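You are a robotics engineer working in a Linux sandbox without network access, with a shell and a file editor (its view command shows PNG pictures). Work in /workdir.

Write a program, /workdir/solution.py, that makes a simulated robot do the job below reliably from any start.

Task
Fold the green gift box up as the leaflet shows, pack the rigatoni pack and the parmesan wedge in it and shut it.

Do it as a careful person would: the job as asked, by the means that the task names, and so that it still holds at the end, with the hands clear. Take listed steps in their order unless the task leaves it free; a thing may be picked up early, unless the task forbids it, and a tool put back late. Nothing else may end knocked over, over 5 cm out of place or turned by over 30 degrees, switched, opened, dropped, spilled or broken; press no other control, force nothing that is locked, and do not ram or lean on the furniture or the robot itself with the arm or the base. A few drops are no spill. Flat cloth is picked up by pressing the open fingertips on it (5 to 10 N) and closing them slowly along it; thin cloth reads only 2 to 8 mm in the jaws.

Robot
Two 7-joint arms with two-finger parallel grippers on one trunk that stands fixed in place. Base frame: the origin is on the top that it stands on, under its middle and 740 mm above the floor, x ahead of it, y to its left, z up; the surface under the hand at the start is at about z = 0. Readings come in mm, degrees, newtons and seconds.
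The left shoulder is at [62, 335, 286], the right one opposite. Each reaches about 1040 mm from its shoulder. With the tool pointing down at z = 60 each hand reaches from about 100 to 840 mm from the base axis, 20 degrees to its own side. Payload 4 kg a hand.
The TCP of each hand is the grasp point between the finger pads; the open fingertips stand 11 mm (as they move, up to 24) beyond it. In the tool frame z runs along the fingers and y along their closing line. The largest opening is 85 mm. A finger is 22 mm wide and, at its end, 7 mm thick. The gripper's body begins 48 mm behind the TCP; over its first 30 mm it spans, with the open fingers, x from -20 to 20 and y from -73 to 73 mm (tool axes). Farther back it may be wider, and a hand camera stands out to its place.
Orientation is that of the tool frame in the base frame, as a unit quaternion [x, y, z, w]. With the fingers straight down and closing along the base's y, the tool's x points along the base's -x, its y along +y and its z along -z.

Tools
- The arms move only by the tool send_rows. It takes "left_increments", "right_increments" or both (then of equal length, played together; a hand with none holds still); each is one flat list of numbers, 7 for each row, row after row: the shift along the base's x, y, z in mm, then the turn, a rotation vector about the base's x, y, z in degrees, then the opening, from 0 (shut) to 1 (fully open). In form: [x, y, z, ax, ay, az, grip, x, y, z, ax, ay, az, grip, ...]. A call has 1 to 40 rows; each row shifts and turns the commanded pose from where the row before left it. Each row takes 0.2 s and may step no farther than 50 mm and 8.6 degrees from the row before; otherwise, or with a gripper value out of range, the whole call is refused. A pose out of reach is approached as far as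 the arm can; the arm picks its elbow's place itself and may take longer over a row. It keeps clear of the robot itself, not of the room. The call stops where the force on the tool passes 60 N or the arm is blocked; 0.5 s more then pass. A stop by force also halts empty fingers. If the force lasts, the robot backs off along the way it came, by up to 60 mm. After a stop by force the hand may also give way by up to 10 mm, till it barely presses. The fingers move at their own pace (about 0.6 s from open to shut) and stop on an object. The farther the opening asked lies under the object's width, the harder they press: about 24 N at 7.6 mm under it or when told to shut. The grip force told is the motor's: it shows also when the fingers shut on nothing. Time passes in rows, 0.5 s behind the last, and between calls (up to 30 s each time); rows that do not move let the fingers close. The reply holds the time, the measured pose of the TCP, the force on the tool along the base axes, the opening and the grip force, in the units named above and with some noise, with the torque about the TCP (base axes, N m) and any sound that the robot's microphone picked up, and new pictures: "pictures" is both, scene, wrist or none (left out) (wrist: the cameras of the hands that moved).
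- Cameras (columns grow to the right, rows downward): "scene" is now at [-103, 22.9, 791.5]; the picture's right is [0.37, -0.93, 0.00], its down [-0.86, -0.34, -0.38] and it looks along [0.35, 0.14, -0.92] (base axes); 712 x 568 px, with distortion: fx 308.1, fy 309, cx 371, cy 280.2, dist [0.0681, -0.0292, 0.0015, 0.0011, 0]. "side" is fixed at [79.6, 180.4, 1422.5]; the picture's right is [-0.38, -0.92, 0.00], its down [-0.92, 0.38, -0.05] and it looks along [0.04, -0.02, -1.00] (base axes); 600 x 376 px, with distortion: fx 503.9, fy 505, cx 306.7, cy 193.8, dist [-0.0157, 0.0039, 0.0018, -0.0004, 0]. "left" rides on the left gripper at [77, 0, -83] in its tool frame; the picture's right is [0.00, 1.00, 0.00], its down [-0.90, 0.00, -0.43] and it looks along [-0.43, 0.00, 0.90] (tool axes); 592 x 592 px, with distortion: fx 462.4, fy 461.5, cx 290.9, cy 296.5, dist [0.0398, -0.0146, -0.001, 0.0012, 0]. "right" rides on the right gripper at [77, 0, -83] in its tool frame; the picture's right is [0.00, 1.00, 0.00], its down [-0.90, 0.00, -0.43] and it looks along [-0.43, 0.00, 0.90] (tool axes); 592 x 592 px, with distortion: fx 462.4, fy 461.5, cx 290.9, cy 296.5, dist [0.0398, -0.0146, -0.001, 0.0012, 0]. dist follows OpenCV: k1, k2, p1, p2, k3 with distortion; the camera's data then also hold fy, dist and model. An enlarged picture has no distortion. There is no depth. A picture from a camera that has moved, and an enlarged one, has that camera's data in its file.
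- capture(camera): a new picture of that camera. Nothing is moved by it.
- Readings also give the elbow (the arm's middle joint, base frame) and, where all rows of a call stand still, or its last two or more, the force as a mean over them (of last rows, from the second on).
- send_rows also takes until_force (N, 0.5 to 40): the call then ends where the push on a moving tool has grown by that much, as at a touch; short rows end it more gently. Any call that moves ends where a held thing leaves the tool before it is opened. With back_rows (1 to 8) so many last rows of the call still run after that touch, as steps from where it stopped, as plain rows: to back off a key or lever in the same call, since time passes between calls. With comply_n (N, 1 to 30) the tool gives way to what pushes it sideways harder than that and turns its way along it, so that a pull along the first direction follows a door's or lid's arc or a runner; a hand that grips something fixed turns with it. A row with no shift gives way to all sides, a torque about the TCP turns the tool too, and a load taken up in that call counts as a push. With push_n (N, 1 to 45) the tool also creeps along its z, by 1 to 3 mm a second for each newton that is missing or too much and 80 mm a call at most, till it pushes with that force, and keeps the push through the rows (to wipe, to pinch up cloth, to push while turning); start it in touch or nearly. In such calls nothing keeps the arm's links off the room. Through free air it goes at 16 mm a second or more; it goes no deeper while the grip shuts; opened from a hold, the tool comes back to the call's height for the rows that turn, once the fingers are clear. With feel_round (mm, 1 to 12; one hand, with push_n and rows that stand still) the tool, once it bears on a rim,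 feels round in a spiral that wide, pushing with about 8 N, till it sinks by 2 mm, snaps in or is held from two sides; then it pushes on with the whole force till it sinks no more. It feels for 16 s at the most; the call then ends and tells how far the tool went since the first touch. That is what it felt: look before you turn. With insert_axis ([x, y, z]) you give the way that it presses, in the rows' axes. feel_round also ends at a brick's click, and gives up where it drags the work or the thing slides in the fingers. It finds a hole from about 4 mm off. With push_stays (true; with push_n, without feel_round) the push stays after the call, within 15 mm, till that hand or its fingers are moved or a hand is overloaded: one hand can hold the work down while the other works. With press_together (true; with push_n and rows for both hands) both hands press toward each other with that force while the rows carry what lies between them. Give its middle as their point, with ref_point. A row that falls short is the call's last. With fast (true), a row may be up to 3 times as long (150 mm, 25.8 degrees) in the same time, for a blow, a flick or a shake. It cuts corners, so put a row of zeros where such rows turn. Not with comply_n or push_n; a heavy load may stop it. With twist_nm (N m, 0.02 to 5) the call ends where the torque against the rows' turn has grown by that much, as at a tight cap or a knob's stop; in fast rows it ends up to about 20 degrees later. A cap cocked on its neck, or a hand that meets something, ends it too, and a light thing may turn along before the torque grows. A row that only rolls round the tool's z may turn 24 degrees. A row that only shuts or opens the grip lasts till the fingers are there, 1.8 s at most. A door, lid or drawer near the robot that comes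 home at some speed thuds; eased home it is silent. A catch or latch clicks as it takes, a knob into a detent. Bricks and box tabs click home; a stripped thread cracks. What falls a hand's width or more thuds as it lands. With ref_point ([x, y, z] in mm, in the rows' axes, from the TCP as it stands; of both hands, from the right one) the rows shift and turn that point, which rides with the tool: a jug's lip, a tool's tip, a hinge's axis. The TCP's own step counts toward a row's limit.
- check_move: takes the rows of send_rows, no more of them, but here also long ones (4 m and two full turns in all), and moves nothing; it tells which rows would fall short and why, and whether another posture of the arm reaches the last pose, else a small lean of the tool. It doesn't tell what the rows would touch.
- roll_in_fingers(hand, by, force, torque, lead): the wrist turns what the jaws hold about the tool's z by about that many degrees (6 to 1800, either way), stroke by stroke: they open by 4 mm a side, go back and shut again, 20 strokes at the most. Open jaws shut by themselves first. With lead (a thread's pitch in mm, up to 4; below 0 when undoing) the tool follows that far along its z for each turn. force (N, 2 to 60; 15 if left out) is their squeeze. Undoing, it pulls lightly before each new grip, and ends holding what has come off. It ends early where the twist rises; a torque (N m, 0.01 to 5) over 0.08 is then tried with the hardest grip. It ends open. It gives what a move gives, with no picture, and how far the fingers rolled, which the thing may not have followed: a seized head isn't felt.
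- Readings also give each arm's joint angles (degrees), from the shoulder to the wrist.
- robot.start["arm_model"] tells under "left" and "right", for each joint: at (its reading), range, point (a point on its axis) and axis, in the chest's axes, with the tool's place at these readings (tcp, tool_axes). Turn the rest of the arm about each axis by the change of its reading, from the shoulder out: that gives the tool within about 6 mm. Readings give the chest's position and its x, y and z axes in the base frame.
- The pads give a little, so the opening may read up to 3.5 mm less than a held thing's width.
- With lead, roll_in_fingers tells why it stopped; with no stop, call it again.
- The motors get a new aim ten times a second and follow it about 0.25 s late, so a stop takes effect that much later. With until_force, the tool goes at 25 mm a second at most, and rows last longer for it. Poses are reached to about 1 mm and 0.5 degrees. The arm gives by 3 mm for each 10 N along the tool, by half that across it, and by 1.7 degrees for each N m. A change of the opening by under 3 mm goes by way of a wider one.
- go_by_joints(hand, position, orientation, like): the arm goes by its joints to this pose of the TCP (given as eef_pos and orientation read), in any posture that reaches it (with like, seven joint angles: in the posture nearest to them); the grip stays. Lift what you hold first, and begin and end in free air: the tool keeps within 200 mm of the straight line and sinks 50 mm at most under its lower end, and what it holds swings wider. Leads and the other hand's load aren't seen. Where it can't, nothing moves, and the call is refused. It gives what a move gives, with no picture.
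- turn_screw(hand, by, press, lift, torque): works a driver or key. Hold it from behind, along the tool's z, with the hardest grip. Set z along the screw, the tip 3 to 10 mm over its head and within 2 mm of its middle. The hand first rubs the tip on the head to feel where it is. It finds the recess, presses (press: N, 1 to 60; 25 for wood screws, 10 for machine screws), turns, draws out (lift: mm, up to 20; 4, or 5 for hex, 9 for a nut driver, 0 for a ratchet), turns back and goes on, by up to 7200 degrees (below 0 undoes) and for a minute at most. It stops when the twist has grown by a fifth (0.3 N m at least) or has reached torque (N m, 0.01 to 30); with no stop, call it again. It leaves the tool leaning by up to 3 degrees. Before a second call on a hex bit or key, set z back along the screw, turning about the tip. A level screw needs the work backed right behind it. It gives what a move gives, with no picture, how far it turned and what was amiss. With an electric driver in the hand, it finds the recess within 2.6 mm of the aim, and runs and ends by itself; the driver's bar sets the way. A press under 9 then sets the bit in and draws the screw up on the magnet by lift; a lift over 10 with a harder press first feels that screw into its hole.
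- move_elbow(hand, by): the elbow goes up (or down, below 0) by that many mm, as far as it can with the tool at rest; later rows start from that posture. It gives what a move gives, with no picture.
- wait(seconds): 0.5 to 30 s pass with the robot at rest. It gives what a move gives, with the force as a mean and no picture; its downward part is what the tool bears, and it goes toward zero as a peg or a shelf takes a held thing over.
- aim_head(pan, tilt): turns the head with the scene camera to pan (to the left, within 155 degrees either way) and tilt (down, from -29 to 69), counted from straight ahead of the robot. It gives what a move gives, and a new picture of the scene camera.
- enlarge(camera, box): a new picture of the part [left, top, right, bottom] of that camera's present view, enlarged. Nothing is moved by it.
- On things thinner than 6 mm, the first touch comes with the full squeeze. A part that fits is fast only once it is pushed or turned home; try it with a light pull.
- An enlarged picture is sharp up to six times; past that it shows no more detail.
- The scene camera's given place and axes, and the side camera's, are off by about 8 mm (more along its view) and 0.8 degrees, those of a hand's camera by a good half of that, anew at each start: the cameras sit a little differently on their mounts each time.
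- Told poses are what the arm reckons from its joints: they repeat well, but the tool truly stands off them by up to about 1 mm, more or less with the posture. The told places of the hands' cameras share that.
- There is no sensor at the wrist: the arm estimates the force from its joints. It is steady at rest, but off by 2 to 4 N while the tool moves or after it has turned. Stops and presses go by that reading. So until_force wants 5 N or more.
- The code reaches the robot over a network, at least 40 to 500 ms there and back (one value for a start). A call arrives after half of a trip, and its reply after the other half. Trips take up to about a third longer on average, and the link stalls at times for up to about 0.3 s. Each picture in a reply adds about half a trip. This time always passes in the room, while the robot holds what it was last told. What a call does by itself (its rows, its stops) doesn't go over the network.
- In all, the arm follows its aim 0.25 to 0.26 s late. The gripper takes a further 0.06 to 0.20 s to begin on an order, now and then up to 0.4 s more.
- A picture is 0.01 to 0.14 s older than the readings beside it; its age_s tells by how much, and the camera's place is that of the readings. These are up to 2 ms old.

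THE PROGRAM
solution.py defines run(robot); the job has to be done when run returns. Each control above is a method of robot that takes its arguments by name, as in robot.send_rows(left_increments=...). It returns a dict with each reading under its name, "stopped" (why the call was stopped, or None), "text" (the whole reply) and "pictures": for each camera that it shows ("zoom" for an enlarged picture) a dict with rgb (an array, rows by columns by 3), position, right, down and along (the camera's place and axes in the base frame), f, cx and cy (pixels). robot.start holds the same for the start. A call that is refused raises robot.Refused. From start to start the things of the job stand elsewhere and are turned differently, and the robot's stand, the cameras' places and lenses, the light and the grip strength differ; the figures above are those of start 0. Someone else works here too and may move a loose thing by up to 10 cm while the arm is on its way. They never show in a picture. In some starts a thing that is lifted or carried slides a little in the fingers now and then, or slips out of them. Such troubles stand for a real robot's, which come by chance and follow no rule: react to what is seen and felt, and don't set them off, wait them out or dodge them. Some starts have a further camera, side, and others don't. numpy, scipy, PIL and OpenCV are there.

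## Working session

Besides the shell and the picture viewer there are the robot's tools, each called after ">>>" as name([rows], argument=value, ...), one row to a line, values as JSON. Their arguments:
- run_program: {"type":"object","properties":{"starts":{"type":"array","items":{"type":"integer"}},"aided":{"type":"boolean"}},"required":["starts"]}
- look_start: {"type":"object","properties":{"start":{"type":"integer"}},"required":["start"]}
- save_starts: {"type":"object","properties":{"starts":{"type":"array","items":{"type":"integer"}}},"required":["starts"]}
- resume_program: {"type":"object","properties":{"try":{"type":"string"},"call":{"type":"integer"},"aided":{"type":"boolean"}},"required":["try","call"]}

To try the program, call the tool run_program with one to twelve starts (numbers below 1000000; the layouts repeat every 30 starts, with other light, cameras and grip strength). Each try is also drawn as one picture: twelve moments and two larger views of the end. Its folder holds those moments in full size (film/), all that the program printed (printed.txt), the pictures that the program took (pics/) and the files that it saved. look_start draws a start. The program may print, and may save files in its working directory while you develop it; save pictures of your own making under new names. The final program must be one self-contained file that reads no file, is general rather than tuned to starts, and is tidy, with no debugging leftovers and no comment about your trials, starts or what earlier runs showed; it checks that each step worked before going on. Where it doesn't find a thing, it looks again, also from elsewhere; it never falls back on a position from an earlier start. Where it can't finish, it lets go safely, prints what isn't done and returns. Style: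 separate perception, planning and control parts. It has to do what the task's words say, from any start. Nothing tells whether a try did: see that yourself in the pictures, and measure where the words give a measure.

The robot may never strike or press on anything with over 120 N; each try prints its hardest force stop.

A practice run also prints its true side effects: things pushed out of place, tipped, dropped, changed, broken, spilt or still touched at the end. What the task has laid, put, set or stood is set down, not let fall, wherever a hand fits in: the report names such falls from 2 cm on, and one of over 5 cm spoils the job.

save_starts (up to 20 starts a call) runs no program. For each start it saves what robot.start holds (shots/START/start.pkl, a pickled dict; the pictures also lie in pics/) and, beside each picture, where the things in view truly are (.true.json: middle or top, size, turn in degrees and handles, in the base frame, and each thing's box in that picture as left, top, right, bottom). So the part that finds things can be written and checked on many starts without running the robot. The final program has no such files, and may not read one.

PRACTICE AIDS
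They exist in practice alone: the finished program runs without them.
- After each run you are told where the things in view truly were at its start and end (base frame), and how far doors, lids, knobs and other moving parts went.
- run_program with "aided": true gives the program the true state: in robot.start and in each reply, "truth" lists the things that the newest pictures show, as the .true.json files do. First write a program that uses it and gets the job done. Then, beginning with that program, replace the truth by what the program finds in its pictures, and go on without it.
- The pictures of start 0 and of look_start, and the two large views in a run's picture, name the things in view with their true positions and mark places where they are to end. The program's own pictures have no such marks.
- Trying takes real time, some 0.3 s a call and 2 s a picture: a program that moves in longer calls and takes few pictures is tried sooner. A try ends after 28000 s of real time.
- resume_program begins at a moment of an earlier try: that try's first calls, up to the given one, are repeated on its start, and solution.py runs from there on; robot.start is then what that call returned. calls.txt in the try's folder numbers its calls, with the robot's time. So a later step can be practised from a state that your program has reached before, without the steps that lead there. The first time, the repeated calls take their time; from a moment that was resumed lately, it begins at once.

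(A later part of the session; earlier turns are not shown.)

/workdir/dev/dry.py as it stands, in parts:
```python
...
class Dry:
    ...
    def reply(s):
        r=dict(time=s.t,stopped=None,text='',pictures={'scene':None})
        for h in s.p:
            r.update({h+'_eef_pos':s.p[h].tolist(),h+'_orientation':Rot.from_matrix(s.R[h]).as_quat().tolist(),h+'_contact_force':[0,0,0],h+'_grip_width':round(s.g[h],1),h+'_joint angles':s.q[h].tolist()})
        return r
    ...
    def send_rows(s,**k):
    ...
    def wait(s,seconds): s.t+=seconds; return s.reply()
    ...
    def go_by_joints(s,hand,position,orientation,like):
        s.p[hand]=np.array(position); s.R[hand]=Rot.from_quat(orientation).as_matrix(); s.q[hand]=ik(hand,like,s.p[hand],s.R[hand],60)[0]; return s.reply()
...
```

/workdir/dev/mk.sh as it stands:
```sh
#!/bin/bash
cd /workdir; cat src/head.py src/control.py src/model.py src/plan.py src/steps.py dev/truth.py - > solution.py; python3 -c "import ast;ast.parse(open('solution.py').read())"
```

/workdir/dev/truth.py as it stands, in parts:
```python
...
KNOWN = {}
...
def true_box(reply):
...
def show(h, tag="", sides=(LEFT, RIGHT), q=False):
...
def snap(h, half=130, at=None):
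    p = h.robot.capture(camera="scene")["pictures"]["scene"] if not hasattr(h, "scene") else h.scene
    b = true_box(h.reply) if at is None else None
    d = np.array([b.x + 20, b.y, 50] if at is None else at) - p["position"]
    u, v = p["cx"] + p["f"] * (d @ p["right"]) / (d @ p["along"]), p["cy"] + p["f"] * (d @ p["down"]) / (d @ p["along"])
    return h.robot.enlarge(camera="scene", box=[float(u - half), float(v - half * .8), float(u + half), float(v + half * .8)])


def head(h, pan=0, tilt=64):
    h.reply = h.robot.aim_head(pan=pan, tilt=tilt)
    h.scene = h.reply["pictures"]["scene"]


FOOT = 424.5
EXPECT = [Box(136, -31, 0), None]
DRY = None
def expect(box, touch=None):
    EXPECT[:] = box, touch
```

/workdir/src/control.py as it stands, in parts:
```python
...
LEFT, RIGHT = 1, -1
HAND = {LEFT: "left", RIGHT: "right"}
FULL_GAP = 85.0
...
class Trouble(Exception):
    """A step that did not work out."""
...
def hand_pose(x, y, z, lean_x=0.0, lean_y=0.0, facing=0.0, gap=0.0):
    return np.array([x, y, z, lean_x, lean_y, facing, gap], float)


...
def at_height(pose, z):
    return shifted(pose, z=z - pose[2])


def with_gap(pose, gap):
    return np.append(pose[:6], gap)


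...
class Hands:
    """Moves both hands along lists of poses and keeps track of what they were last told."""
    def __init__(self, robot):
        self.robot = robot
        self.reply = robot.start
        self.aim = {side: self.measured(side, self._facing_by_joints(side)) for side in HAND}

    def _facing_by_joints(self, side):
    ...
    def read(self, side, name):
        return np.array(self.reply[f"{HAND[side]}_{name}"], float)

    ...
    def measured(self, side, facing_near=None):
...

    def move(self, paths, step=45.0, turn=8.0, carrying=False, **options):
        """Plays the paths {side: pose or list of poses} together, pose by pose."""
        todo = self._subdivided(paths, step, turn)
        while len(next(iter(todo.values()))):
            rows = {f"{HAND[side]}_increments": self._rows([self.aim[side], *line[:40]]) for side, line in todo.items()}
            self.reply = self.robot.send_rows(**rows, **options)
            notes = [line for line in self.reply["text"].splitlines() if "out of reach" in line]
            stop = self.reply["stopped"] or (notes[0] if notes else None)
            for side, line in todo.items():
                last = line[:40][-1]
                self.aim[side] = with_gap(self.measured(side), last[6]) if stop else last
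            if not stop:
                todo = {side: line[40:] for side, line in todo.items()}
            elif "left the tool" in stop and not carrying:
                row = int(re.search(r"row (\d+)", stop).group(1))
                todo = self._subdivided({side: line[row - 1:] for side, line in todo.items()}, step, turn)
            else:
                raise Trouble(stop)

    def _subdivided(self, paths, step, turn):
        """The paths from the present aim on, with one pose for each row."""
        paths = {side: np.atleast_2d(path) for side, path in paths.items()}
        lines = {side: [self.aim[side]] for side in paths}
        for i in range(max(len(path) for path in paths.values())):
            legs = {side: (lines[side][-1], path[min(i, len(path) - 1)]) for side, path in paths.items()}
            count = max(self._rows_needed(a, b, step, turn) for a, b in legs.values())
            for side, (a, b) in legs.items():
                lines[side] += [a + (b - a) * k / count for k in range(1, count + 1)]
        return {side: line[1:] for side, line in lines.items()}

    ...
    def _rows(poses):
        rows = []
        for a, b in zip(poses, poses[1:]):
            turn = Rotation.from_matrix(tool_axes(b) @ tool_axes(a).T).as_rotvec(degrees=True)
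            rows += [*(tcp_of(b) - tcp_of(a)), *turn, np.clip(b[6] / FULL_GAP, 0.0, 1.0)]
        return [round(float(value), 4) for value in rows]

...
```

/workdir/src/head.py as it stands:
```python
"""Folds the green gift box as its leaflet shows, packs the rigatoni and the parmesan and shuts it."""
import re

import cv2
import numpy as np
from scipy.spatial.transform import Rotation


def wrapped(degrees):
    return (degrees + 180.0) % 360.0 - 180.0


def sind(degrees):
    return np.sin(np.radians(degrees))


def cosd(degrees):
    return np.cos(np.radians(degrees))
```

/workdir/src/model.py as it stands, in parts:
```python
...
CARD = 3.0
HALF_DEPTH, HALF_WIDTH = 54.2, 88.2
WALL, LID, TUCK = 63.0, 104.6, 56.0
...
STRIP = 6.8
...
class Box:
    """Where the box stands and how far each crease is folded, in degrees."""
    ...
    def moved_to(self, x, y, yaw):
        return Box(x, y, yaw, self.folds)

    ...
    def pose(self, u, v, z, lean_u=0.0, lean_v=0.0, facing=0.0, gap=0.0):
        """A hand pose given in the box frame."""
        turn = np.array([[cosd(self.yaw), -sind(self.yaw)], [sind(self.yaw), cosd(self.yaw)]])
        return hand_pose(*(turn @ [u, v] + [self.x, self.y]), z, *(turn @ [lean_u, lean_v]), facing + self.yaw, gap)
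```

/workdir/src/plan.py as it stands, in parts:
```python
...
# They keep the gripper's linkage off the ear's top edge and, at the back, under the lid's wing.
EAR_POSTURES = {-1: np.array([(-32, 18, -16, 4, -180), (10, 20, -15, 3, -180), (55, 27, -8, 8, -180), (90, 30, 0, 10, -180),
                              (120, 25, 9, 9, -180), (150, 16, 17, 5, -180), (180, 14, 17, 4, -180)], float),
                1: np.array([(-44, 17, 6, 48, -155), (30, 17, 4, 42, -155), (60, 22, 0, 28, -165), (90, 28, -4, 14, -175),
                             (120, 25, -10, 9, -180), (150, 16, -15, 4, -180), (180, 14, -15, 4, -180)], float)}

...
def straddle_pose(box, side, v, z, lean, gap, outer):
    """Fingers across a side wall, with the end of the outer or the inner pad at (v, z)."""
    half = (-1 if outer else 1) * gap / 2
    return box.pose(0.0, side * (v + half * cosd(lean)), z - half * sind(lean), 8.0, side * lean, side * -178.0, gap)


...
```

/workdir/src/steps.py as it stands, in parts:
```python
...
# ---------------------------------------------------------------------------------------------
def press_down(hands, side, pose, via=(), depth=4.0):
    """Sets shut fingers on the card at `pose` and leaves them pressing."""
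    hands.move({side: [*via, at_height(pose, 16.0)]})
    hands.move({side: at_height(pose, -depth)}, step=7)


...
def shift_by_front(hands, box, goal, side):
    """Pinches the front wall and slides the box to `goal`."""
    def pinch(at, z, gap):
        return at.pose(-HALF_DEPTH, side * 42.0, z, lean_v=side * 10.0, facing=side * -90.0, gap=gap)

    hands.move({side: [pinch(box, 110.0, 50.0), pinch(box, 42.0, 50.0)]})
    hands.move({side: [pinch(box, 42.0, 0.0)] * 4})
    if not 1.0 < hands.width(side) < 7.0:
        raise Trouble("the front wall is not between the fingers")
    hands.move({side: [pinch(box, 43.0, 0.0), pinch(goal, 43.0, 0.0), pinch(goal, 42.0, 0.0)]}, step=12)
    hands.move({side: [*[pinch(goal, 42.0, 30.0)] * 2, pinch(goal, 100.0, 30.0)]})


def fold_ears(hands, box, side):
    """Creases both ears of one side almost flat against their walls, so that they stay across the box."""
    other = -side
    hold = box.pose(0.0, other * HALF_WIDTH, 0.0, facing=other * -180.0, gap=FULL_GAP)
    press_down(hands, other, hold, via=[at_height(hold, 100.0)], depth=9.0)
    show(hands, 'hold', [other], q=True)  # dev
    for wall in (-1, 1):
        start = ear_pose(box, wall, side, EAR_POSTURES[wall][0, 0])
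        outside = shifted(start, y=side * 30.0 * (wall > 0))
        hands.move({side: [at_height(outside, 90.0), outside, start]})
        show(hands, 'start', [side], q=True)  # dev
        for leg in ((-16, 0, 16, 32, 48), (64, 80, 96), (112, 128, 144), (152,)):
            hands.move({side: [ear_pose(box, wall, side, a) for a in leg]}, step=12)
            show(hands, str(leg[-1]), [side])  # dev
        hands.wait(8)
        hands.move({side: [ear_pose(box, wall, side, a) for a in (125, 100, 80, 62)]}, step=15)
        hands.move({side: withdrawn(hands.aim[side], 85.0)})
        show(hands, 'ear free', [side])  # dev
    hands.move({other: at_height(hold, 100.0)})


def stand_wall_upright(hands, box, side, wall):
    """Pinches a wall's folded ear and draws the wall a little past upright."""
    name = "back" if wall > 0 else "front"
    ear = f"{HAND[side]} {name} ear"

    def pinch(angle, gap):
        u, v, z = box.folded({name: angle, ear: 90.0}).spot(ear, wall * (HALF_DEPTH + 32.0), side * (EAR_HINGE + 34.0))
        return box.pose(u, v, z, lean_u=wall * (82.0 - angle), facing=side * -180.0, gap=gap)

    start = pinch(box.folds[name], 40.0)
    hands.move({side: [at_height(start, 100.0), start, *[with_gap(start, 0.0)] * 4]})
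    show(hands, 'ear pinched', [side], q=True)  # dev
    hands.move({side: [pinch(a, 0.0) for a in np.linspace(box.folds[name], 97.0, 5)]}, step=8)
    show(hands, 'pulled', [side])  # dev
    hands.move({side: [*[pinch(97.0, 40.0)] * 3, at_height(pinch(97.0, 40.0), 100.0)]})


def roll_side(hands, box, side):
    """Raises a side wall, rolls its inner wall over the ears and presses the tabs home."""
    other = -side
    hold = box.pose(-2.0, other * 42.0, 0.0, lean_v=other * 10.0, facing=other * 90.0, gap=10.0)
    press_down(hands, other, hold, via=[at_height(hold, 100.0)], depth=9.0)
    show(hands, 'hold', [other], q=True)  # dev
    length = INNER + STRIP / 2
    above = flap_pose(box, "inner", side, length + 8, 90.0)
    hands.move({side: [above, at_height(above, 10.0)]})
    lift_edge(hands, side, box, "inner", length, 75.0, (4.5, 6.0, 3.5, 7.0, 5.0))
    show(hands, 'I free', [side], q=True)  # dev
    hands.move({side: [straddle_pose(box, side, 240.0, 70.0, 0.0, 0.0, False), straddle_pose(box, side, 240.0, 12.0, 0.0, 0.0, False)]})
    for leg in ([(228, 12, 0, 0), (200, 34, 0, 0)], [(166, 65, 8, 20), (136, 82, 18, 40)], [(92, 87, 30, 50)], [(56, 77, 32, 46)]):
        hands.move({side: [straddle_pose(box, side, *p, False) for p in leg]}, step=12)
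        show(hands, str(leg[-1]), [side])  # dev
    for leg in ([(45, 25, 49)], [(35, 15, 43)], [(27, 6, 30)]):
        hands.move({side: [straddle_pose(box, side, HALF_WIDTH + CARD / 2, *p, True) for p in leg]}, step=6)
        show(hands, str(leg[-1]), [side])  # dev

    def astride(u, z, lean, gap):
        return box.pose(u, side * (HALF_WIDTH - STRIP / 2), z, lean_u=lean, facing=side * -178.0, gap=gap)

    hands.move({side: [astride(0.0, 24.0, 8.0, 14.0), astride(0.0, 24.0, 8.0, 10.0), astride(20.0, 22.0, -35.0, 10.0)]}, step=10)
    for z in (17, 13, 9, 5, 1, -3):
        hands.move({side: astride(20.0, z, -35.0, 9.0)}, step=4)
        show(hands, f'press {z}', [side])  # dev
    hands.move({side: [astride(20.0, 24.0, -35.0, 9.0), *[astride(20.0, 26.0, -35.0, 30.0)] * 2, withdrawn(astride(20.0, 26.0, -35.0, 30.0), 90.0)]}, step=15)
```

>>> resume_program(try="033_start4", call=98, aided=true)

```text
start 4: the program ran to its end; ended at 356 s after 43 calls; force stops 0; side effects: gift box is still touched; picture: runs/040_start4/film.png
truly, at the start (base frame, mm): green gift box middle [136.0, -31.0, 2.0], turned -90.0 degrees; rigatoni pack middle [317.0, 268.0, 10.0], turned -164.0 degrees; green gift box inside top [140.0, -31.0, 3.0], turned -90.0 degrees; parmesan wedge middle [370.0, -218.0, 9.0], turned 100.0 degrees; leaflet middle [521.0, 35.0, 133.0], turned -88.0 degrees; green gift box left lid wing middle [306.0, 70.0, 2.0], turned to 0.0 degrees (shut 90.0, open 0.0); green gift box tuck flap middle [386.0, -30.0, 2.0], turned to -0.0 degrees (shut 90.0, open 0.0); green gift box left back ear middle [220.0, 78.0, 2.0], turned to 0.0 degrees (shut 90.0, open 0.0); green gift box right lid wing middle [306.0, -131.0, 2.0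], turned to 0.0 degrees (shut 90.0, open 0.0); green gift box lid middle [306.0, -30.0, 2.0], turned to -0.0 degrees (shut 90.0, open 0.0); green gift box back wall middle [222.0, -31.0, 2.0], turned to -0.0 degrees (shut 90.0, open 0.0); green gift box left inner wall middle [136.0, 158.0, 2.0], turned to 0.0 degrees (shut 90.0, open 0.0); green gift box left wall top middle [136.0, 124.0, 2.0], turned to 0.0 degrees (shut 90.0, open 0.0); green gift box right back ear middle [221.0, -139.0, 2.0], turned to 0.0 degrees (shut 90.0, open 0.0); green gift box left outer wall middle [136.0, 89.0, 2.0], turned to -0.0 degrees (shut 90.0, open 0.0)
truly, at the end (base frame, mm): green gift box middle [319.0, 59.0, 2.0], turned -90.0 degrees; rigatoni pack middle [347.0, 345.0, 10.0], turned -180.0 degrees; green gift box inside top [323.0, 59.0, 3.0], turned -90.0 degrees; parmesan wedge middle [345.0, -346.0, 9.0], turned 180.0 degrees; green gift box front wall middle [264.0, 59.0, 33.0], turned to 87.8 degrees (shut 90.0, open 0.0); green gift box back wall middle [375.0, 59.0, 33.0], turned to 86.3 degrees (shut 90.0, open 0.0); green gift box left outer wall middle [319.0, 179.0, 2.0], turned to 0.7 degrees (shut 90.0, open 0.0); green gift box left front ear middle [259.0, 168.0, 31.0], turned to -13.1 degrees (shut 90.0, open 0.0); green gift box left back ear middle [383.0, 167.0, 31.0], turned to -17.6 degrees (shut 90.0, open 0.0); green gift box left wall top middle [319.0, 214.0, 2.0], turned to 0.6 degrees (shut 90.0, open 0.0); green gift box lid middle [402.0, 59.0, 111.0], turned to -24.0 degrees (shut 90.0, open 0.0); green gift box right inner wall middle [319.0, -22.0, 34.0], turned to 89.1 degrees (shut 90.0, open 0.0); green gift box left lid wing middle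 [402.0, 159.0, 111.0], turned to 0.4 degrees (shut 90.0, open 0.0); green gift box right front ear middle [288.0, -26.0, 33.0], turned to 89.5 degrees (shut 90.0, open 0.0); green gift box right outer wall middle [319.0, -29.0, 33.0], turned to 89.5 degrees (shut 90.0, open 0.0); green gift box right back ear middle [351.0, -26.0, 33.0], turned to 89.4 degrees (shut 90.0, open 0.0)
truly, parts that move: green gift box left lid wing turns from 90 (shut) to 0 (open) degrees: 0 at the start, 0 to 0.5 on the way, 0.4 at the end; green gift box tuck flap turns from 90 (shut) to 0 (open) degrees: -0 at the start, -0 to 4.2 on the way, 4.2 at the end; green gift box left back ear turns from 90 (shut) to 0 (open) degrees: 0 at the start, -17.8 to 0 on the way, -17.6 at the end; green gift box right lid wing turns from 90 (shut) to 0 (open) degrees: 0 at the start, -0.1 to 0 on the way, -0.1 at the end; green gift box lid turns from 90 (shut) to 0 (open) degrees: -0 at the start, -24.2 to -0 on the way, -24 at the end; green gift box back wall turns from 90 (shut) to 0 (open) degrees: -0 at the start, -0 to 92.6 on the way, 86.3 at the end; green gift box left inner wall turns from 90 (shut) to 0 (open) degrees: 0 at the start, 0 to 0 on the way, -0 at the end; green gift box left wall top turns from 90 (shut) to 0 (open) degrees: 0 at the start, 0 to 0.6 on the way, 0.6 at the end
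 felt 64.9 held True t=318 |r e=[-0.5 -3.4  0.4] F=[ 2 -5 -1] w=10.3 | 315.1,59.9,-1.3,t0 F88 B86 L-24 T4 lEf-13 lEb-18 rEf90 rEb90 rS15 rI18
I free t=322 |r e=[-0.7 -0.2  0.3] F=[ 2  3 -2] w=10.3 q=[ 30  21  -1 133  -2  25  60] | 315.0,59.9,-1.5,t0 F88 B86 L-24 T4 lEf-13 lEb-18 rEf90 rEb90 rS3 rI25
(200, 34, 0, 0) t=327 |r e=[-0.7  0.3  0.7] F=[ 1 -2  0] w=0.0 | 315.2,59.8,-1.4,t0 F88 B86 L-24 T4 lEf-13 lEb-18 rEf90 rEb90 rS12 rI51
(136, 82, 18, 40) t=329 |r e=[0.1 0.4 0.7] F=[ 1 -1  0] w=39.9 | 315.2,59.9,-1.5,t0 F88 B86 L-24 T4 lEf-13 lEb-18 rEf90 rEb90 rO40 rS15 rI55
(92, 87, 30, 50) t=331 |r e=[-0.5 -0.   0.6] F=[ 0 -2  2] w=50.5 | 315.3,59.8,-1.4,t0 F88 B86 L-24 T4 lEf-13 lEb-18 rEf90 rEb90 rO66 rS15 rI62
(56, 77, 32, 46) t=332 |r e=[0.1 0.  0.8] F=[ 2 -3  2] w=46.4 | 315.2,59.8,-1.5,t0 F88 B86 L-24 T4 lEf-13 lEb-18 rEf90 rEb90 rO90 rS16 rI66
(45, 25, 49) t=334 |r e=[-0.   0.4  1.2] F=[0 0 2] w=49.8 | 315.2,59.9,-1.5,t0 F88 B86 L-24 T4 lEf-13 lEb-18 rEf90 rEb90 rO90 rS15 rI84
(35, 15, 43) t=335 |r e=[-0.2  0.3  1.5] F=[0 0 4] w=44.1 | 315.2,59.8,-1.5,t0 F88 B86 L-24 T4 lEf-13 lEb-18 rEf91 rEb91 rO90 rS14 rI109
(27, 6, 30) t=337 |r e=[ 0.2 -1.1  1.2] F=[-1 -3  2] w=28.9 | 315.2,59.8,-1.5,t0 F88 B86 L-24 T4 lEf-13 lEb-18 rEf91 rEb91 rO90 rS12 rI138
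press 17 t=342 |r e=[-2.5 -0.1  2.3] F=[-6 -2  6] w=10.6 | 317.8,59.7,-0.4,t0 F88 B86 L-24 T4 lEf-13 lEb-18 rEf90 rEb90 rO90 rS58 rI120
press 13 t=343 |r e=[-0.9  0.   3.5] F=[-5 -2  9] w=10.6 | 317.8,59.7,-0.4,t0 F88 B86 L-24 T4 lEf-13 lEb-18 rEf90 rEb90 rO90 rS59 rI120
press 9 t=344 |r e=[-0.8 -0.2  6.9] F=[-6 -4 16] w=10.3 | 317.8,59.7,-0.4,t0 F88 B86 L-24 T4 lEf-13 lEb-18 rEf90 rEb90 rO90 rS61 rI119
press 5 t=345 |r e=[-0.9 -0.3  8.8] F=[-5 -4 24] w=10.6 | 317.8,59.6,-0.4,t0 F88 B86 L-24 T4 lEf-13 lEb-18 rEf90 rEb90 rO90 rS77 rI103
press 1 t=349 |r e=[-0.6  1.  10.8] F=[-5 -4 29] w=10.3 | 318.2,60.7,-0.2,t0 F88 B86 L-24 T4 lEf-13 lEb-18 rEf90 rEb90 rO90 rS91 rI89
press -3 t=350 |r e=[-0.6  1.1 14.9] F=[-4 -4 40] w=10.6 | 318.1,61.0,-0.2,t0 F88 B86 L-24 T4 lEf-13 lEb-18 rEf90 rEb90 rO90 rS91 rI89
side done t=353 |l e=[ 2.1 -0.1 13.9] F=[ 0 -2 -1] w=9.5 q=[  24   34  -12  132   -7    9 -116] |r e=[0.1 0.6 0. ] F=[ 0  3 -2] w=30.4 q=[ 54  35 -42 129  75  62  24] | 319.0,59.3,-0.0,t0 F88 B86 L-24 T4 lEf-13 lEb-18 rEf90 rEb89 rO90 rS90 rI89
free t=356 |l e=[ 2.1 -0.3 13.9] F=[-1 -2 -1] w=9.5 |r e=[-0.3  0.1 -0.2] F=[-2  1  0] w=0.0 | 319.0,59.3,-0.0,t0 F88 B86 L-24 T4 lEf-13 lEb-18 rEf90 rEb89 rO90 rS90 rI89
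```

```bash
cd /workdir
head -12 runs/040_start4/printed.txt | cut -c1-220; tail -14 runs/040_start4/calls.txt; grep -n "click\|sound\|heard" -r runs/040_start4/*.txt | head
```

```text
ear pinched t=276 |r e=[-0.2  0.1 -0.1] F=[-1  1 -2] w=2.7 q=[ 67  29   5 125  21  22  97] | 314.9,60.1,-1.5,t0 F71 B72 L-24 lEf-13 lEb-18 rEf90 rEb99
pulled t=278 |r e=[-3.   0.3  2.9] F=[-7 -2  7] w=2.7 | 314.3,60.1,-1.7,t0 F93 B72 L-24 lEf-13 lEb-18 rEf90 rEb99
ear pinched t=282 |r e=[ 0.2 -0.2 -0.7] F=[3 0 1] w=2.7 q=[ 30  40 -17 103   5  46 131] | 314.3,60.1,-1.7,t0 F88 B72 L-24 lEf-13 lEb-18 rEf90 rEb90
pulled t=284 |r e=[4.  0.2 2.6] F=[ 5 -1  3] w=2.7 | 315.1,60.0,-1.3,t0 F88 B93 L-24 lEf-13 lEb-18 rEf90 rEb90
upright t=288 |l e=[-0.5  0.2  0.3] F=[ 0  0 -1] w=0.0 |r e=[-0.1  0.5 -0.1] F=[ 0  2 -2] w=0.0 | 315.1,59.8,-1.4,t0 F88 B93 L-24 T4 lEf-13 lEb-18 rEf90 rEb90
hold t=312 |l e=[ 0.3  0.1 13.3] F=[-5  0 34] w=10.3 q=[  24   34  -13  132   -7    9 -116] | 315.0,59.9,-1.4,t0 F88 B86 L-24 T4 lEf-13 lEb-18 rEf90 rEb90
inner table -0.0 felt 64.9 held True t=318 |r e=[-0.5 -3.4  0.4] F=[ 2 -5 -1] w=10.3 | 315.1,59.9,-1.3,t0 F88 B86 L-24 T4 lEf-13 lEb-18 rEf90 rEb90 rS15 rI18
I free t=322 |r e=[-0.7 -0.2  0.3] F=[ 2  3 -2] w=10.3 q=[ 30  21  -1 133  -2  25  60] | 315.0,59.9,-1.5,t0 F88 B86 L-24 T4 lEf-13 lEb-18 rEf90 rEb90 rS3 rI25
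(200, 34, 0, 0) t=327 |r e=[-0.7  0.3  0.7] F=[ 1 -2  0] w=0.0 | 315.2,59.8,-1.4,t0 F88 B86 L-24 T4 lEf-13 lEb-18 rEf90 rEb90 rS12 rI51
(136, 82, 18, 40) t=329 |r e=[0.1 0.4 0.7] F=[ 1 -1  0] w=39.9 | 315.2,59.9,-1.5,t0 F88 B86 L-24 T4 lEf-13 lEb-18 rEf90 rEb90 rO40 rS15 rI55
(92, 87, 30, 50) t=331 |r e=[-0.5 -0.   0.6] F=[ 0 -2  2] w=50.5 | 315.3,59.8,-1.4,t0 F88 B86 L-24 T4 lEf-13 lEb-18 rEf90 rEb90 rO66 rS15 rI62
(56, 77, 32, 46) t=332 |r e=[0.1 0.  0.8] F=[ 2 -3  2] w=46.4 | 315.2,59.8,-1.5,t0 F88 B86 L-24 T4 lEf-13 lEb-18 rEf90 rEb90 rO90 rS16 rI66
128 335.2 s send_rows
129 336.7 s send_rows
130 341.6 s send_rows
131 342.5 s send_rows
132 343.3 s send_rows
133 344.1 s send_rows
134 344.9 s send_rows
135 346.4 s send_rows
136 348.1 s send_rows
137 349.3 s send_rows
138 350.1 s send_rows
139 352.7 s send_rows
140 355.7 s send_rows
141 355.8 s enlarge
```

View /workdir/runs/040_start4/film.png

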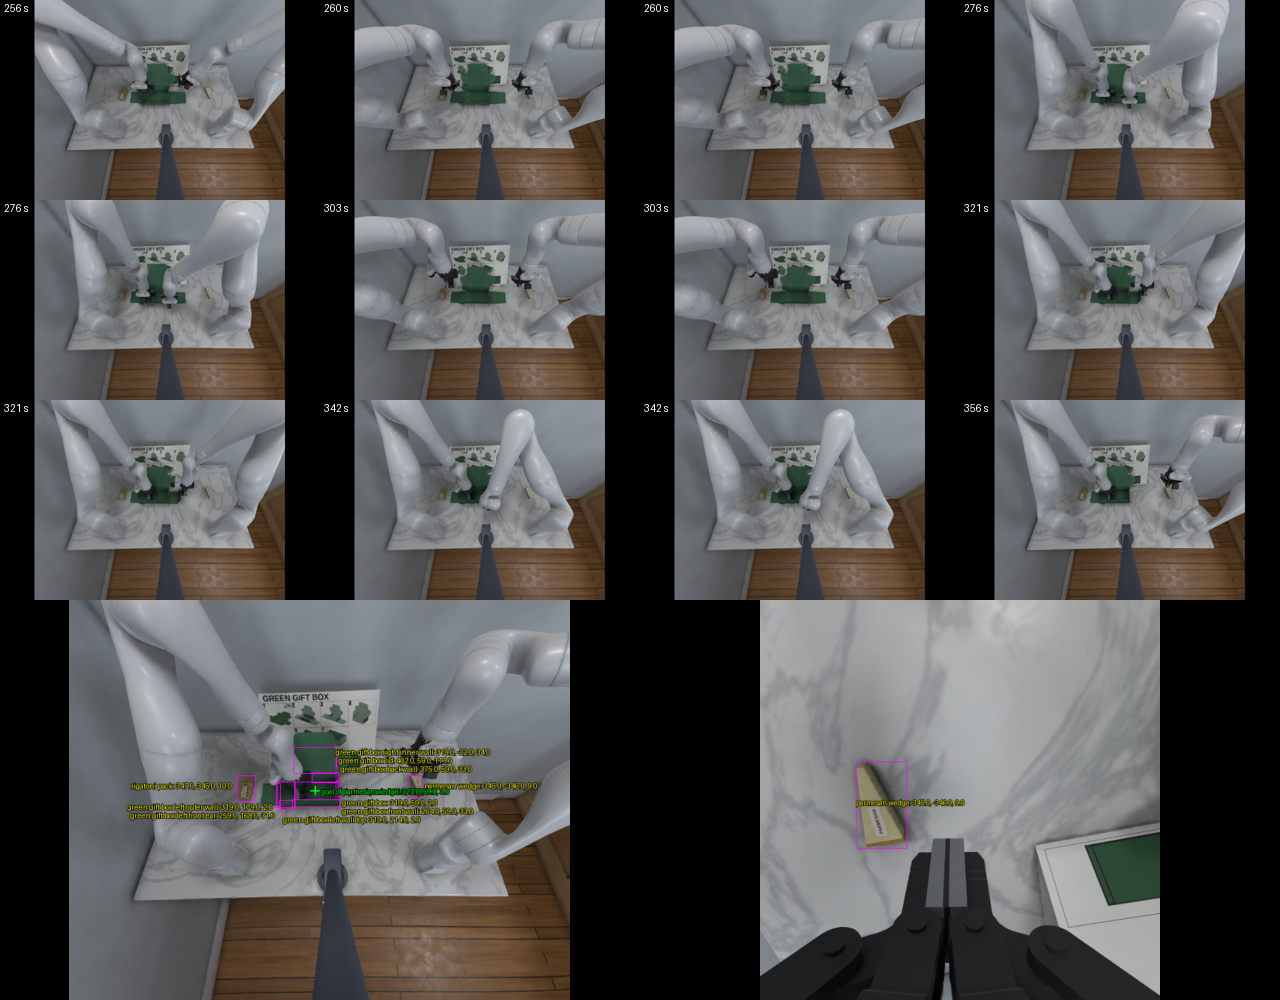

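```bash
cd /workdir; dev/mk.sh <<'E'
def run(robot):
    r = robot.start
    for i in range(4):
        r = robot.send_rows(right_increments=[0, 0, -2, 0, 0, 0, 9 / 85])
        print([l for l in r['text'].split('\n') if not l.startswith(('chest', 'head', 'left_o', 'right_o', 'left_j', 'right_j', 'left_m', 'right_m', 'left_el', 'right_el', 'left j', 'right j'))], r['stopped'])
        if i == 1: print(list(r))
E

```

```text
(no output)
```

>>> resume_program(try="040_start4", call=134)

```text
start 4: the program ran to its end; ended at 349 s after 4 calls; force stops 0; side effects: gift box is still touched; gift box right side is still touched; gift box right roll is still touched; gift box right inner is still touched; picture: runs/041_start4/film.png
truly, at the start (base frame, mm): green gift box middle [136.0, -31.0, 2.0], turned -90.0 degrees; rigatoni pack middle [317.0, 268.0, 10.0], turned -164.0 degrees; green gift box inside top [140.0, -31.0, 3.0], turned -90.0 degrees; parmesan wedge middle [370.0, -218.0, 9.0], turned 100.0 degrees; leaflet middle [521.0, 35.0, 133.0], turned -88.0 degrees; green gift box left lid wing middle [306.0, 70.0, 2.0], turned to 0.0 degrees (shut 90.0, open 0.0); green gift box tuck flap middle [386.0, -30.0, 2.0], turned to -0.0 degrees (shut 90.0, open 0.0); green gift box left back ear middle [220.0, 78.0, 2.0], turned to 0.0 degrees (shut 90.0, open 0.0); green gift box right lid wing middle [306.0, -131.0, 2.0], turned to 0.0 degrees (shut 90.0, open 0.0); green gift box lid middle [306.0, -30.0, 2.0], turned to -0.0 degrees (shut 90.0, open 0.0); green gift box back wall middle [222.0, -31.0, 2.0], turned to -0.0 degrees (shut 90.0, open 0.0); green gift box left inner wall middle [136.0, 158.0, 2.0], turned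 to 0.0 degrees (shut 90.0, open 0.0); green gift box left wall top middle [136.0, 124.0, 2.0], turned to 0.0 degrees (shut 90.0, open 0.0); green gift box right back ear middle [221.0, -139.0, 2.0], turned to 0.0 degrees (shut 90.0, open 0.0); green gift box left outer wall middle [136.0, 89.0, 2.0], turned to -0.0 degrees (shut 90.0, open 0.0)
truly, at the end (base frame, mm): green gift box middle [318.0, 60.0, 2.0], turned -90.0 degrees; rigatoni pack middle [347.0, 345.0, 10.0], turned -180.0 degrees; green gift box inside top [322.0, 60.0, 3.0], turned -90.0 degrees; parmesan wedge middle [345.0, -346.0, 9.0], turned 180.0 degrees; green gift box right inner wall middle [318.0, -22.0, 34.0], turned to 91.8 degrees (shut 90.0, open 0.0); green gift box right outer wall middle [318.0, -29.0, 33.0], turned to 90.0 degrees (shut 90.0, open 0.0); green gift box right front ear middle [286.0, -25.0, 32.0], turned to 89.5 degrees (shut 90.0, open 0.0); green gift box right back ear middle [350.0, -26.0, 33.0], turned to 89.5 degrees (shut 90.0, open 0.0); green gift box right wall top middle [318.0, -25.0, 65.0], turned to 88.6 degrees (shut 90.0, open 0.0); green gift box front wall middle [263.0, 60.0, 33.0], turned to 87.8 degrees (shut 90.0, open 0.0); green gift box back wall middle [374.0, 59.0, 33.0], turned to 86.3 degrees (shut 90.0, open 0.0); green gift box left outer wall middle [318.0, 180.0, 2.0], turned to 0.1 degrees (shut 90.0, open 0.0); green gift box left front ear middle [258.0, 168.0, 31.0], turned to -13.1 degrees (shut 90.0, open 0.0); green gift box left back ear middle [382.0, 167.0, 31.0], turned to -17.7 degrees (shut 90.0, open 0.0); green gift box left wall top middle [319.0, 214.0, 2.0], turned to 0.6 degrees (shut 90.0, open 0.0); green gift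 box right lid wing middle [400.0, -41.0, 111.0], turned to -0.1 degrees (shut 90.0, open 0.0)
truly, parts that move: green gift box left lid wing turns from 90 (shut) to 0 (open) degrees: 0 at the start, 0 to 0.5 on the way, 0.4 at the end; green gift box tuck flap turns from 90 (shut) to 0 (open) degrees: -0 at the start, -0 to 4.2 on the way, 4.2 at the end; green gift box left back ear turns from 90 (shut) to 0 (open) degrees: 0 at the start, -17.8 to 0 on the way, -17.7 at the end; green gift box right lid wing turns from 90 (shut) to 0 (open) degrees: 0 at the start, -0.1 to 0 on the way, -0.1 at the end; green gift box lid turns from 90 (shut) to 0 (open) degrees: -0 at the start, -24.2 to -0 on the way, -24.1 at the end; green gift box back wall turns from 90 (shut) to 0 (open) degrees: -0 at the start, -0 to 92.6 on the way, 86.3 at the end; green gift box left inner wall turns from 90 (shut) to 0 (open) degrees: 0 at the start, 0 to 0 on the way, -0 at the end; green gift box left wall top turns from 90 (shut) to 0 (open) degrees: 0 at the start, 0 to 0.6 on the way, 0.6 at the end
['time: 346.2', 'left_eef_pos: [315.9, 105.5, 27.9]', 'left_contact_force: [-2.9, -0.2, 31.3]', 'left_grip_width: 9.9', 'left_grasp_force: 1.3', 'right_eef_pos: [318.0, -25.2, 32.9]', 'right_contact_force: [-4.5, -4.1, 26.5]', 'right_grip_width: 10.3', 'right_grasp_force: 8.2', 'heard: click, click'] None
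['time: 346.9', 'left_eef_pos: [315.9, 105.5, 27.9]', 'left_contact_force: [-3.2, 0.0, 32.3]', 'left_grip_width: 9.9', 'left_grasp_force: 0.9', 'right_eef_pos: [318.1, -25.1, 32.5]', 'right_contact_force: [-5.3, -4.7, 30.3]', 'right_grip_width: 10.3', 'right_grasp_force: 8.4'] None
['stopped', 'text', 'time', 'left_eef_pos', 'left_orientation', 'left_contact_force', 'left_moment', 'left_grip_width', 'left_grasp_force', 'left_joint angles', 'left_elbow', 'right_eef_pos', 'right_orientation', 'right_contact_force', 'right_moment', 'right_grip_width', 'right_grasp_force', 'right_joint angles', 'right_elbow', "right joints allow a turn about the tool's z of", 'chest position', 'chest axes', 'head pan, tilt', 'pictures']
['time: 347.7', 'left_eef_pos: [315.9, 105.5, 27.9]', 'left_contact_force: [-3.4, -0.1, 31.3]', 'left_grip_width: 9.9', 'left_grasp_force: 0.7', 'right_eef_pos: [318.3, -25.0, 32.2]', 'right_contact_force: [-6.0, -5.7, 37.0]', 'right_grip_width: 10.3', 'right_grasp_force: 8.0'] None
['time: 348.5', 'left_eef_pos: [315.9, 105.5, 27.9]', 'left_contact_force: [-3.2, -0.1, 31.3]', 'left_grip_width: 9.9', 'left_grasp_force: 0.4', 'right_eef_pos: [318.3, -25.0, 31.9]', 'right_contact_force: [-6.7, -6.2, 39.8]', 'right_grip_width: 10.3', 'right_grasp_force: 8.3'] None
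```

```bash
cd /workdir; dev/mk.sh <<'E'
def run(robot):
    r = robot.start
    print([l for l in r['text'].split('\n') if not l.startswith(('chest', 'head', 'left_o', 'right_o', 'left_j', 'right_j', 'left_m', 'right_m', 'left_el', 'right_el', 'left j', 'right j'))], r['stopped'])
    r = robot.wait(seconds=1)
    print([l for l in r['text'].split('\n') if not l.startswith(('chest', 'head', 'left_o', 'right_o', 'left_j', 'right_j', 'left_m', 'right_m', 'left_el', 'right_el', 'left j', 'right j'))], r['stopped'])
E

```

```text
(no output)
```

>>> resume_program(try="040_start4", call=135)

```text
start 4: the program ran to its end; ended at 348 s after 1 calls; force stops 0; side effects: gift box is still touched; gift box right side is still touched; gift box right roll is still touched; gift box right inner is still touched; picture: runs/042_start4/film.png
truly, at the start (base frame, mm): green gift box middle [136.0, -31.0, 2.0], turned -90.0 degrees; rigatoni pack middle [317.0, 268.0, 10.0], turned -164.0 degrees; green gift box inside top [140.0, -31.0, 3.0], turned -90.0 degrees; parmesan wedge middle [370.0, -218.0, 9.0], turned 100.0 degrees; leaflet middle [521.0, 35.0, 133.0], turned -88.0 degrees; green gift box left lid wing middle [306.0, 70.0, 2.0], turned to 0.0 degrees (shut 90.0, open 0.0); green gift box tuck flap middle [386.0, -30.0, 2.0], turned to -0.0 degrees (shut 90.0, open 0.0); green gift box left back ear middle [220.0, 78.0, 2.0], turned to 0.0 degrees (shut 90.0, open 0.0); green gift box right lid wing middle [306.0, -131.0, 2.0], turned to 0.0 degrees (shut 90.0, open 0.0); green gift box lid middle [306.0, -30.0, 2.0], turned to -0.0 degrees (shut 90.0, open 0.0); green gift box back wall middle [222.0, -31.0, 2.0], turned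 to -0.0 degrees (shut 90.0, open 0.0); green gift box left inner wall middle [136.0, 158.0, 2.0], turned to 0.0 degrees (shut 90.0, open 0.0); green gift box left wall top middle [136.0, 124.0, 2.0], turned to 0.0 degrees (shut 90.0, open 0.0); green gift box right back ear middle [221.0, -139.0, 2.0], turned to 0.0 degrees (shut 90.0, open 0.0); green gift box left outer wall middle [136.0, 89.0, 2.0], turned to -0.0 degrees (shut 90.0, open 0.0)
truly, at the end (base frame, mm): green gift box middle [319.0, 60.0, 2.0], turned -91.0 degrees; rigatoni pack middle [347.0, 345.0, 10.0], turned -180.0 degrees; green gift box inside top [323.0, 60.0, 3.0], turned -91.0 degrees; parmesan wedge middle [345.0, -346.0, 9.0], turned 180.0 degrees; green gift box right inner wall middle [318.0, -22.0, 34.0], turned to 91.2 degrees (shut 90.0, open 0.0); green gift box right outer wall middle [318.0, -29.0, 33.0], turned to 89.6 degrees (shut 90.0, open 0.0); green gift box right front ear middle [286.0, -25.0, 33.0], turned to 89.5 degrees (shut 90.0, open 0.0); green gift box right wall top middle [318.0, -26.0, 65.0], turned to 89.2 degrees (shut 90.0, open 0.0); green gift box front wall middle [264.0, 60.0, 33.0], turned to 87.8 degrees (shut 90.0, open 0.0); green gift box back wall middle [375.0, 59.0, 33.0], turned to 86.3 degrees (shut 90.0, open 0.0); green gift box left outer wall middle [320.0, 180.0, 2.0], turned to 0.1 degrees (shut 90.0, open 0.0); green gift box left front ear middle [260.0, 169.0, 31.0], turned to -13.1 degrees (shut 90.0, open 0.0); green gift box left back ear middle [383.0, 166.0, 31.0], turned to -17.7 degrees (shut 90.0, open 0.0); green gift box left wall top middle [321.0, 214.0, 2.0], turned to 0.6 degrees (shut 90.0, open 0.0); green gift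 box right lid wing middle [400.0, -42.0, 111.0], turned to -0.1 degrees (shut 90.0, open 0.0); green gift box lid middle [401.0, 59.0, 111.0], turned to -24.1 degrees (shut 90.0, open 0.0)
truly, parts that move: green gift box left lid wing turns from 90 (shut) to 0 (open) degrees: 0 at the start, 0 to 0 on the way, 0 at the end; green gift box tuck flap turns from 90 (shut) to 0 (open) degrees: -0 at the start, -0 to -0 on the way, -0 at the end; green gift box left back ear turns from 90 (shut) to 0 (open) degrees: 0 at the start, -17.7 to 0 on the way, -17.7 at the end; green gift box right lid wing turns from 90 (shut) to 0 (open) degrees: 0 at the start, -0.1 to 0 on the way, -0.1 at the end; green gift box lid turns from 90 (shut) to 0 (open) degrees: -0 at the start, -24.1 to -0 on the way, -24.1 at the end; green gift box back wall turns from 90 (shut) to 0 (open) degrees: -0 at the start, -0 to 86.3 on the way, 86.3 at the end; green gift box left inner wall turns from 90 (shut) to 0 (open) degrees: 0 at the start, 0 to 0 on the way, 0 at the end; green gift box left wall top turns from 90 (shut) to 0 (open) degrees: 0 at the start, 0 to 0.6 on the way, 0.6 at the end
['time: 346.4', 'left_eef_pos: [316.0, 105.7, 28.5]', 'left_contact_force: [-2.7, -1.4, 3.9]', 'left_grip_width: 9.5', 'left_grasp_force: 0.0', 'right_eef_pos: [317.8, -25.4, 32.1]', 'right_contact_force: [-0.9, 0.3, 3.3]', 'right_grip_width: 10.3', 'right_grasp_force: 2.6', 'heard: click, click', 'stopped in row 1 (right hand): the held thing left the tool; the commanded pose is now the measured one'] stopped in row 1 (right hand): the held thing left the tool; the commanded pose is now the measured one
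['time: 347.9', 'left_eef_pos: [316.5, 105.6, 28.6]', 'left_contact_force: [-2.4, -1.5, 3.0]', 'left_grip_width: 9.5', 'left_grasp_force: 0.0', 'right_eef_pos: [317.6, -25.6, 32.3]', 'right_contact_force: [-1.0, -0.2, 4.0]', 'right_grip_width: 10.3', 'right_grasp_force: 2.8'] None
```

```bash
cd /workdir
python3 - <<'E'
s=open('src/control.py').read()
a=s.index('    def move(self'); b=s.index('    def _subdivided')
s=s[:a]+'''    def move(self, paths, step=45.0, turn=8.0, carrying=False, **options):
        """Plays the paths {side: pose or list of poses} together, pose by pose."""
        todo = self._subdivided(paths, step, turn)
        while len(next(iter(todo.values()))):
            rows = {f"{HAND[side]}_increments": self._rows([self.aim[side], *line[:40]]) for side, line in todo.items()}
            self.reply = self.robot.send_rows(**rows, **options)
            lines = self.reply["text"].splitlines()
            self.clicks += sum(line.count("click") for line in lines if line.startswith("heard"))
            self.aim |= {side: line[:40][-1] for side, line in todo.items()}
            stop = self.reply["stopped"]
            if not stop:
                todo = {side: line[40:] for side, line in todo.items()}
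                self._check_reach(lines, todo)
                continue
            aims = {side: [aim] for side, aim in self.aim.items()}
            self.aim = {side: with_gap(self.measured(side), aim[6]) for side, aim in self.aim.items()}
            if carrying or "left the tool" not in stop:
                raise Trouble(stop)
            row = int(re.search(r"row (\\d+)", stop).group(1))
            todo = self._subdivided(aims | {side: line[row - 1:] for side, line in todo.items()}, step, turn)

    def _check_reach(self, lines, sides):
        for line in lines:
            if "out of reach" in line:
                self.aim |= {side: with_gap(self.measured(side), self.aim[side][6]) for side in sides}
                raise Trouble(line)

'''+s[b:]
s=s.replace("        self.reply = robot.start\n","        self.reply = robot.start\n        self.clicks = 0\n")
open('src/control.py','w').write(s)

s=open('src/plan.py').read()
s=s.replace("(-32, 18, -16, 4, -180), (10, 20, -15, 3, -180), (55, 27, -8, 8, -180), (90, 30, 0, 10, -180),","(-32, 27, -7, 0, -180), (10, 27, -7, 0, -180), (55, 28, -4, 4, -180), (90, 30, 0, 8, -180),")
s=s.replace("(120, 25, 9, 9, -180), (150, 16, 17, 5, -180), (180, 14, 17, 4, -180)","(120, 22, 10, 9, -180), (155, 11, 17, 6, -180)")
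s=s.replace("(-44, 17, 6, 48, -155), (30, 17, 4, 42, -155)","(-40, 17, 0, 50, -155), (30, 17, 0, 44, -155)")
s=s.replace("(120, 25, -10, 9, -180), (150, 16, -15, 4, -180), (180, 14, -15, 4, -180)","(120, 22, -10, 9, -180), (155, 11, -15, 6, -180)")
s+='''def station(side, facing):
    """A pose in free air beside the box, where a hand waits and turns."""
    return hand_pose(280.0, side * 210.0, 215.0, facing=side * facing, gap=0.0)


'''
open('src/plan.py','w').write(s)

s=open('src/steps.py').read()
s=s.replace('''def press_down(''','''def stand_by(hands, facings):
    """Brings the hands {side: facing, as for the left hand} to their stations."""
    hands.move({side: np.append(station(side, 0.0)[:5], hands.aim[side][5:]) for side in facings})
    for side, facing in facings.items():
        hands.go_by_joints(side, station(side, facing))


def press_down(''',1)
s=s.replace('''    hands.move({side: [pinch(box, 110.0, 50.0)''','''    stand_by(hands, {side: -90.0})
    hands.move({side: [pinch(box, 110.0, 50.0)''')
s=s.replace('''    hold = box.pose(0.0, other * HALF_WIDTH, 0.0, facing=other * -180.0, gap=FULL_GAP)
''','''    stand_by(hands, {side: -180.0, other: -180.0})
    hold = box.pose(0.0, other * HALF_WIDTH, 0.0, facing=other * -180.0, gap=FULL_GAP)
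''')
s=s.replace('''        show(hands, 'ear free', [side])  # dev
    hands.move({other: at_height(hold, 100.0)})
''','''        show(hands, 'ear free', [side])  # dev
    if last:
        for wall in (-1, 1):
            stand_wall_upright(hands, box, side, wall)
    hands.move({other: at_height(hold, 100.0)})
''').replace("def fold_ears(hands, box, side):","def fold_ears(hands, box, side, last):")
s=s.replace("""((-16, 0, 16, 32, 48), (64, 80, 96), (112, 128, 144), (152,))""","((-16, 0, 16, 32, 48), (64, 80, 96, 112, 128, 140, 152))")
s=s.replace("        show(hands, 'start', [side], q=True)  # dev\n","")
s=s.replace("start = pinch(box.folds[name], 40.0)","start = pinch(79.0, 40.0)").replace("np.linspace(box.folds[name], 97.0, 5)","np.linspace(79.0, 97.0, 5)")
s=s.replace("    show(hands, 'ear pinched', [side], q=True)  # dev\n","")
s=s.replace('''    hold = box.pose(-2.0, other * 42.0''','''    stand_by(hands, {side: -90.0, other: 90.0})
    hold = box.pose(-2.0, other * 42.0''')
a=s.index("    for leg in ([(228, 12, 0, 0)")
s=s[:a]+'''    hands.move({side: [straddle_pose(box, side, *point, False) for point in
                       ((228, 12, 0, 0), (200, 34, 0, 0), (166, 65, 8, 20), (136, 82, 18, 40), (92, 87, 30, 50), (56, 77, 32, 46))]}, step=12)
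    show(hands, 'over', [side])  # dev
    hands.move({side: [straddle_pose(box, side, HALF_WIDTH + CARD / 2, *point, True)
                       for point in ((45, 25, 49), (35, 15, 43), (27, 6, 30))]}, step=6)

    def astride(u, z, lean, gap):
        return box.pose(u, side * (HALF_WIDTH - STRIP / 2), z, lean_u=lean, facing=side * -178.0, gap=gap)

    hands.move({side: [astride(0.0, 24.0, 8.0, 14.0), astride(0.0, 24.0, 8.0, 10.0), astride(20.0, 22.0, -35.0, 10.0)]}, step=10)
    show(hands, 'astride', [side], q=True)  # dev
    clicks = hands.clicks
    for z in (7, 3, -1, -4):
        hands.move({side: astride(20.0, z, -35.0, 9.0)}, step=4)
        show(hands, f'press {z}', [side])  # dev
        if hands.clicks >= clicks + 2:
            break
    hands.move({side: [astride(20.0, 24.0, -35.0, 9.0), *[astride(20.0, 26.0, -35.0, 30.0)] * 2, astride(20.0, 100.0, -20.0, 30.0)]}, step=15)
    hands.move({other: at_height(hold, 110.0)})


'''
open('src/steps.py','w').write(s)
E
dev/mk.sh <<'E'
def run(robot):
    h = Hands(robot)
    head(h)
    folds = {'back': 84, 'lid': -21, 'tuck': 4, 'front': 88, 'left back ear': -19, 'right back ear': -19, 'left front ear': -13, 'right front ear': -13}
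    xe, xr = min(300, FOOT - 100), min(300, FOOT - 70)
    KNOWN.update(folds)
    expect(Box(xe, 55, 0, folds), ['floor', 'ear', 'outer', 'strip', 'inner'])
    box = true_box(h.reply)
    def look(b):
        stand_by(h, {s: s * h.aim[s][5] for s in HAND})
        if DRY: EXPECT[0] = b; return b
        head(h); return true_box(h.reply)
    def shift(box, x, y, side):
        goal = box.moved_to(x, y, 0); t = EXPECT[1]; EXPECT[1] = None
        shift_by_front(h, box, goal, side); b = look(goal); show(h, 'shifted', []); EXPECT[1] = t
        return b
    fold_ears(h, box, RIGHT, False); box = look(box)
    box = shift(box, xe, -55, RIGHT)
    fold_ears(h, box, LEFT, True); box = look(box); show(h, 'ears', [])
    if xr > xe + 8: box = shift(box, xr, -60, RIGHT)
    roll_side(h, box, LEFT); box = look(box); show(h, 'left', [])
    box = shift(box, xr, 60, LEFT)
    roll_side(h, box, RIGHT); box = look(box); show(h, 'right', [], q=True); snap(h, 70)
E
python3 dev/dry.py; python3 dev/dry.py 355
```

```text
  [48] r>rW -2 r:J4 135 J6 27 J7 158
  [152]  r:J4 135 J6 6 J7 151
  [ear free]  r:J4 134 J6 16 J7 153
  [shifted]  l:J4 133 J6 57 J7 152 r:J4 140 J6 60 J7 150
  [hold]  l:J4 125 J6 57 J7 152
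  [48] l>lW -2 l:J4 135 J6 27 J7 158
  [152]  l:J4 135 J6 6 J7 151
  [ear free]  l:J4 134 J6 16 J7 152
  [ears]  l:J4 125 J6 59 J7 152 r:J4 133 J6 57 J7 152
  [hold] r>F -2 r>B 4 r>L 3 l:J4 123 J6 59 J7 152 r:J4 135 J6 57 J7 152
  [inner table -1.7 felt 62.4 held False]  l:J4 138 J6 53 J7 62
  [astride] post -41 
  [press 7] post -50 
  [press 3] post -52 l>F 6 
  [press -1] post -55 l>F 4 
  [press -4] post -56 l>F 3 
  [left] post -48 
  [shifted]  l:J4 140 J6 60 J7 150
  [hold] l>F -2 l>B 4 l>L 3 
  [astride] post -43 
  [press 7] post -51 
  [press 3] post -53 r>F 6 
  [press -1] post -56 r>F 4 
  [press -4] post -57 r>F 3 
  [right] post -49 
time 189
  [hold]  l:J4 140 J6 57 J7 148
  [48] post 23 
  [48] leaf 5 r>rW -2 r:J4 143 J6 25 J7 147
  [152]  r:J4 143 J6 13 J7 141
  [ear free]  r:J4 142 J6 10 J7 143
  [shifted]  l:J4 139 J6 57 J7 152 r:J4 145 J6 60 J7 144
  [hold]  l:J4 125 J6 57 J7 152 r:J4 140 J6 60 J7 148
  [48] post 23 
  [48] leaf 5 l>lW -2 l:J4 143 J6 25 J7 147
  [152]  l:J4 143 J6 13 J7 141
  [ear free]  l:J4 142 J6 10 J7 143
  [pulled]  l:J4 139 J6 39 J7 138
  [ears]  l:J4 129 J6 59 J7 152 r:J4 139 J6 57 J7 152
  [shifted]  l:J4 123 J6 59 J7 152 r:J4 145 J6 66 J7 152
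  [hold] r>F -2 r>B 4 r>L 3 l:J4 123 J6 59 J7 152
  [inner table -1.7 felt 62.4 held False]  l:J4 140 J6 53 J7 61
  [astride] post -40 
  [press 7] post -48 
  [press 3] post -50 l>F 6 
  [press -1] post -52 l>F 4 
  [press -4] post -53 l>F 3 
  [left] post -47 
  [shifted]  l:J4 142 J6 60 J7 150
  [hold] l>F -2 l>B 4 l>L 3 
  [inner table -1.7 felt 62.4 held False]  r:J4 140 J6 50 J7 61
  [astride] post -40 
  [press 7] post -48 
  [press 3] post -50 r>F 6 
  [press -1] post -52 r>F 4 
  [press -4] post -53 r>F 3 
  [right] post -47 
time 198
```

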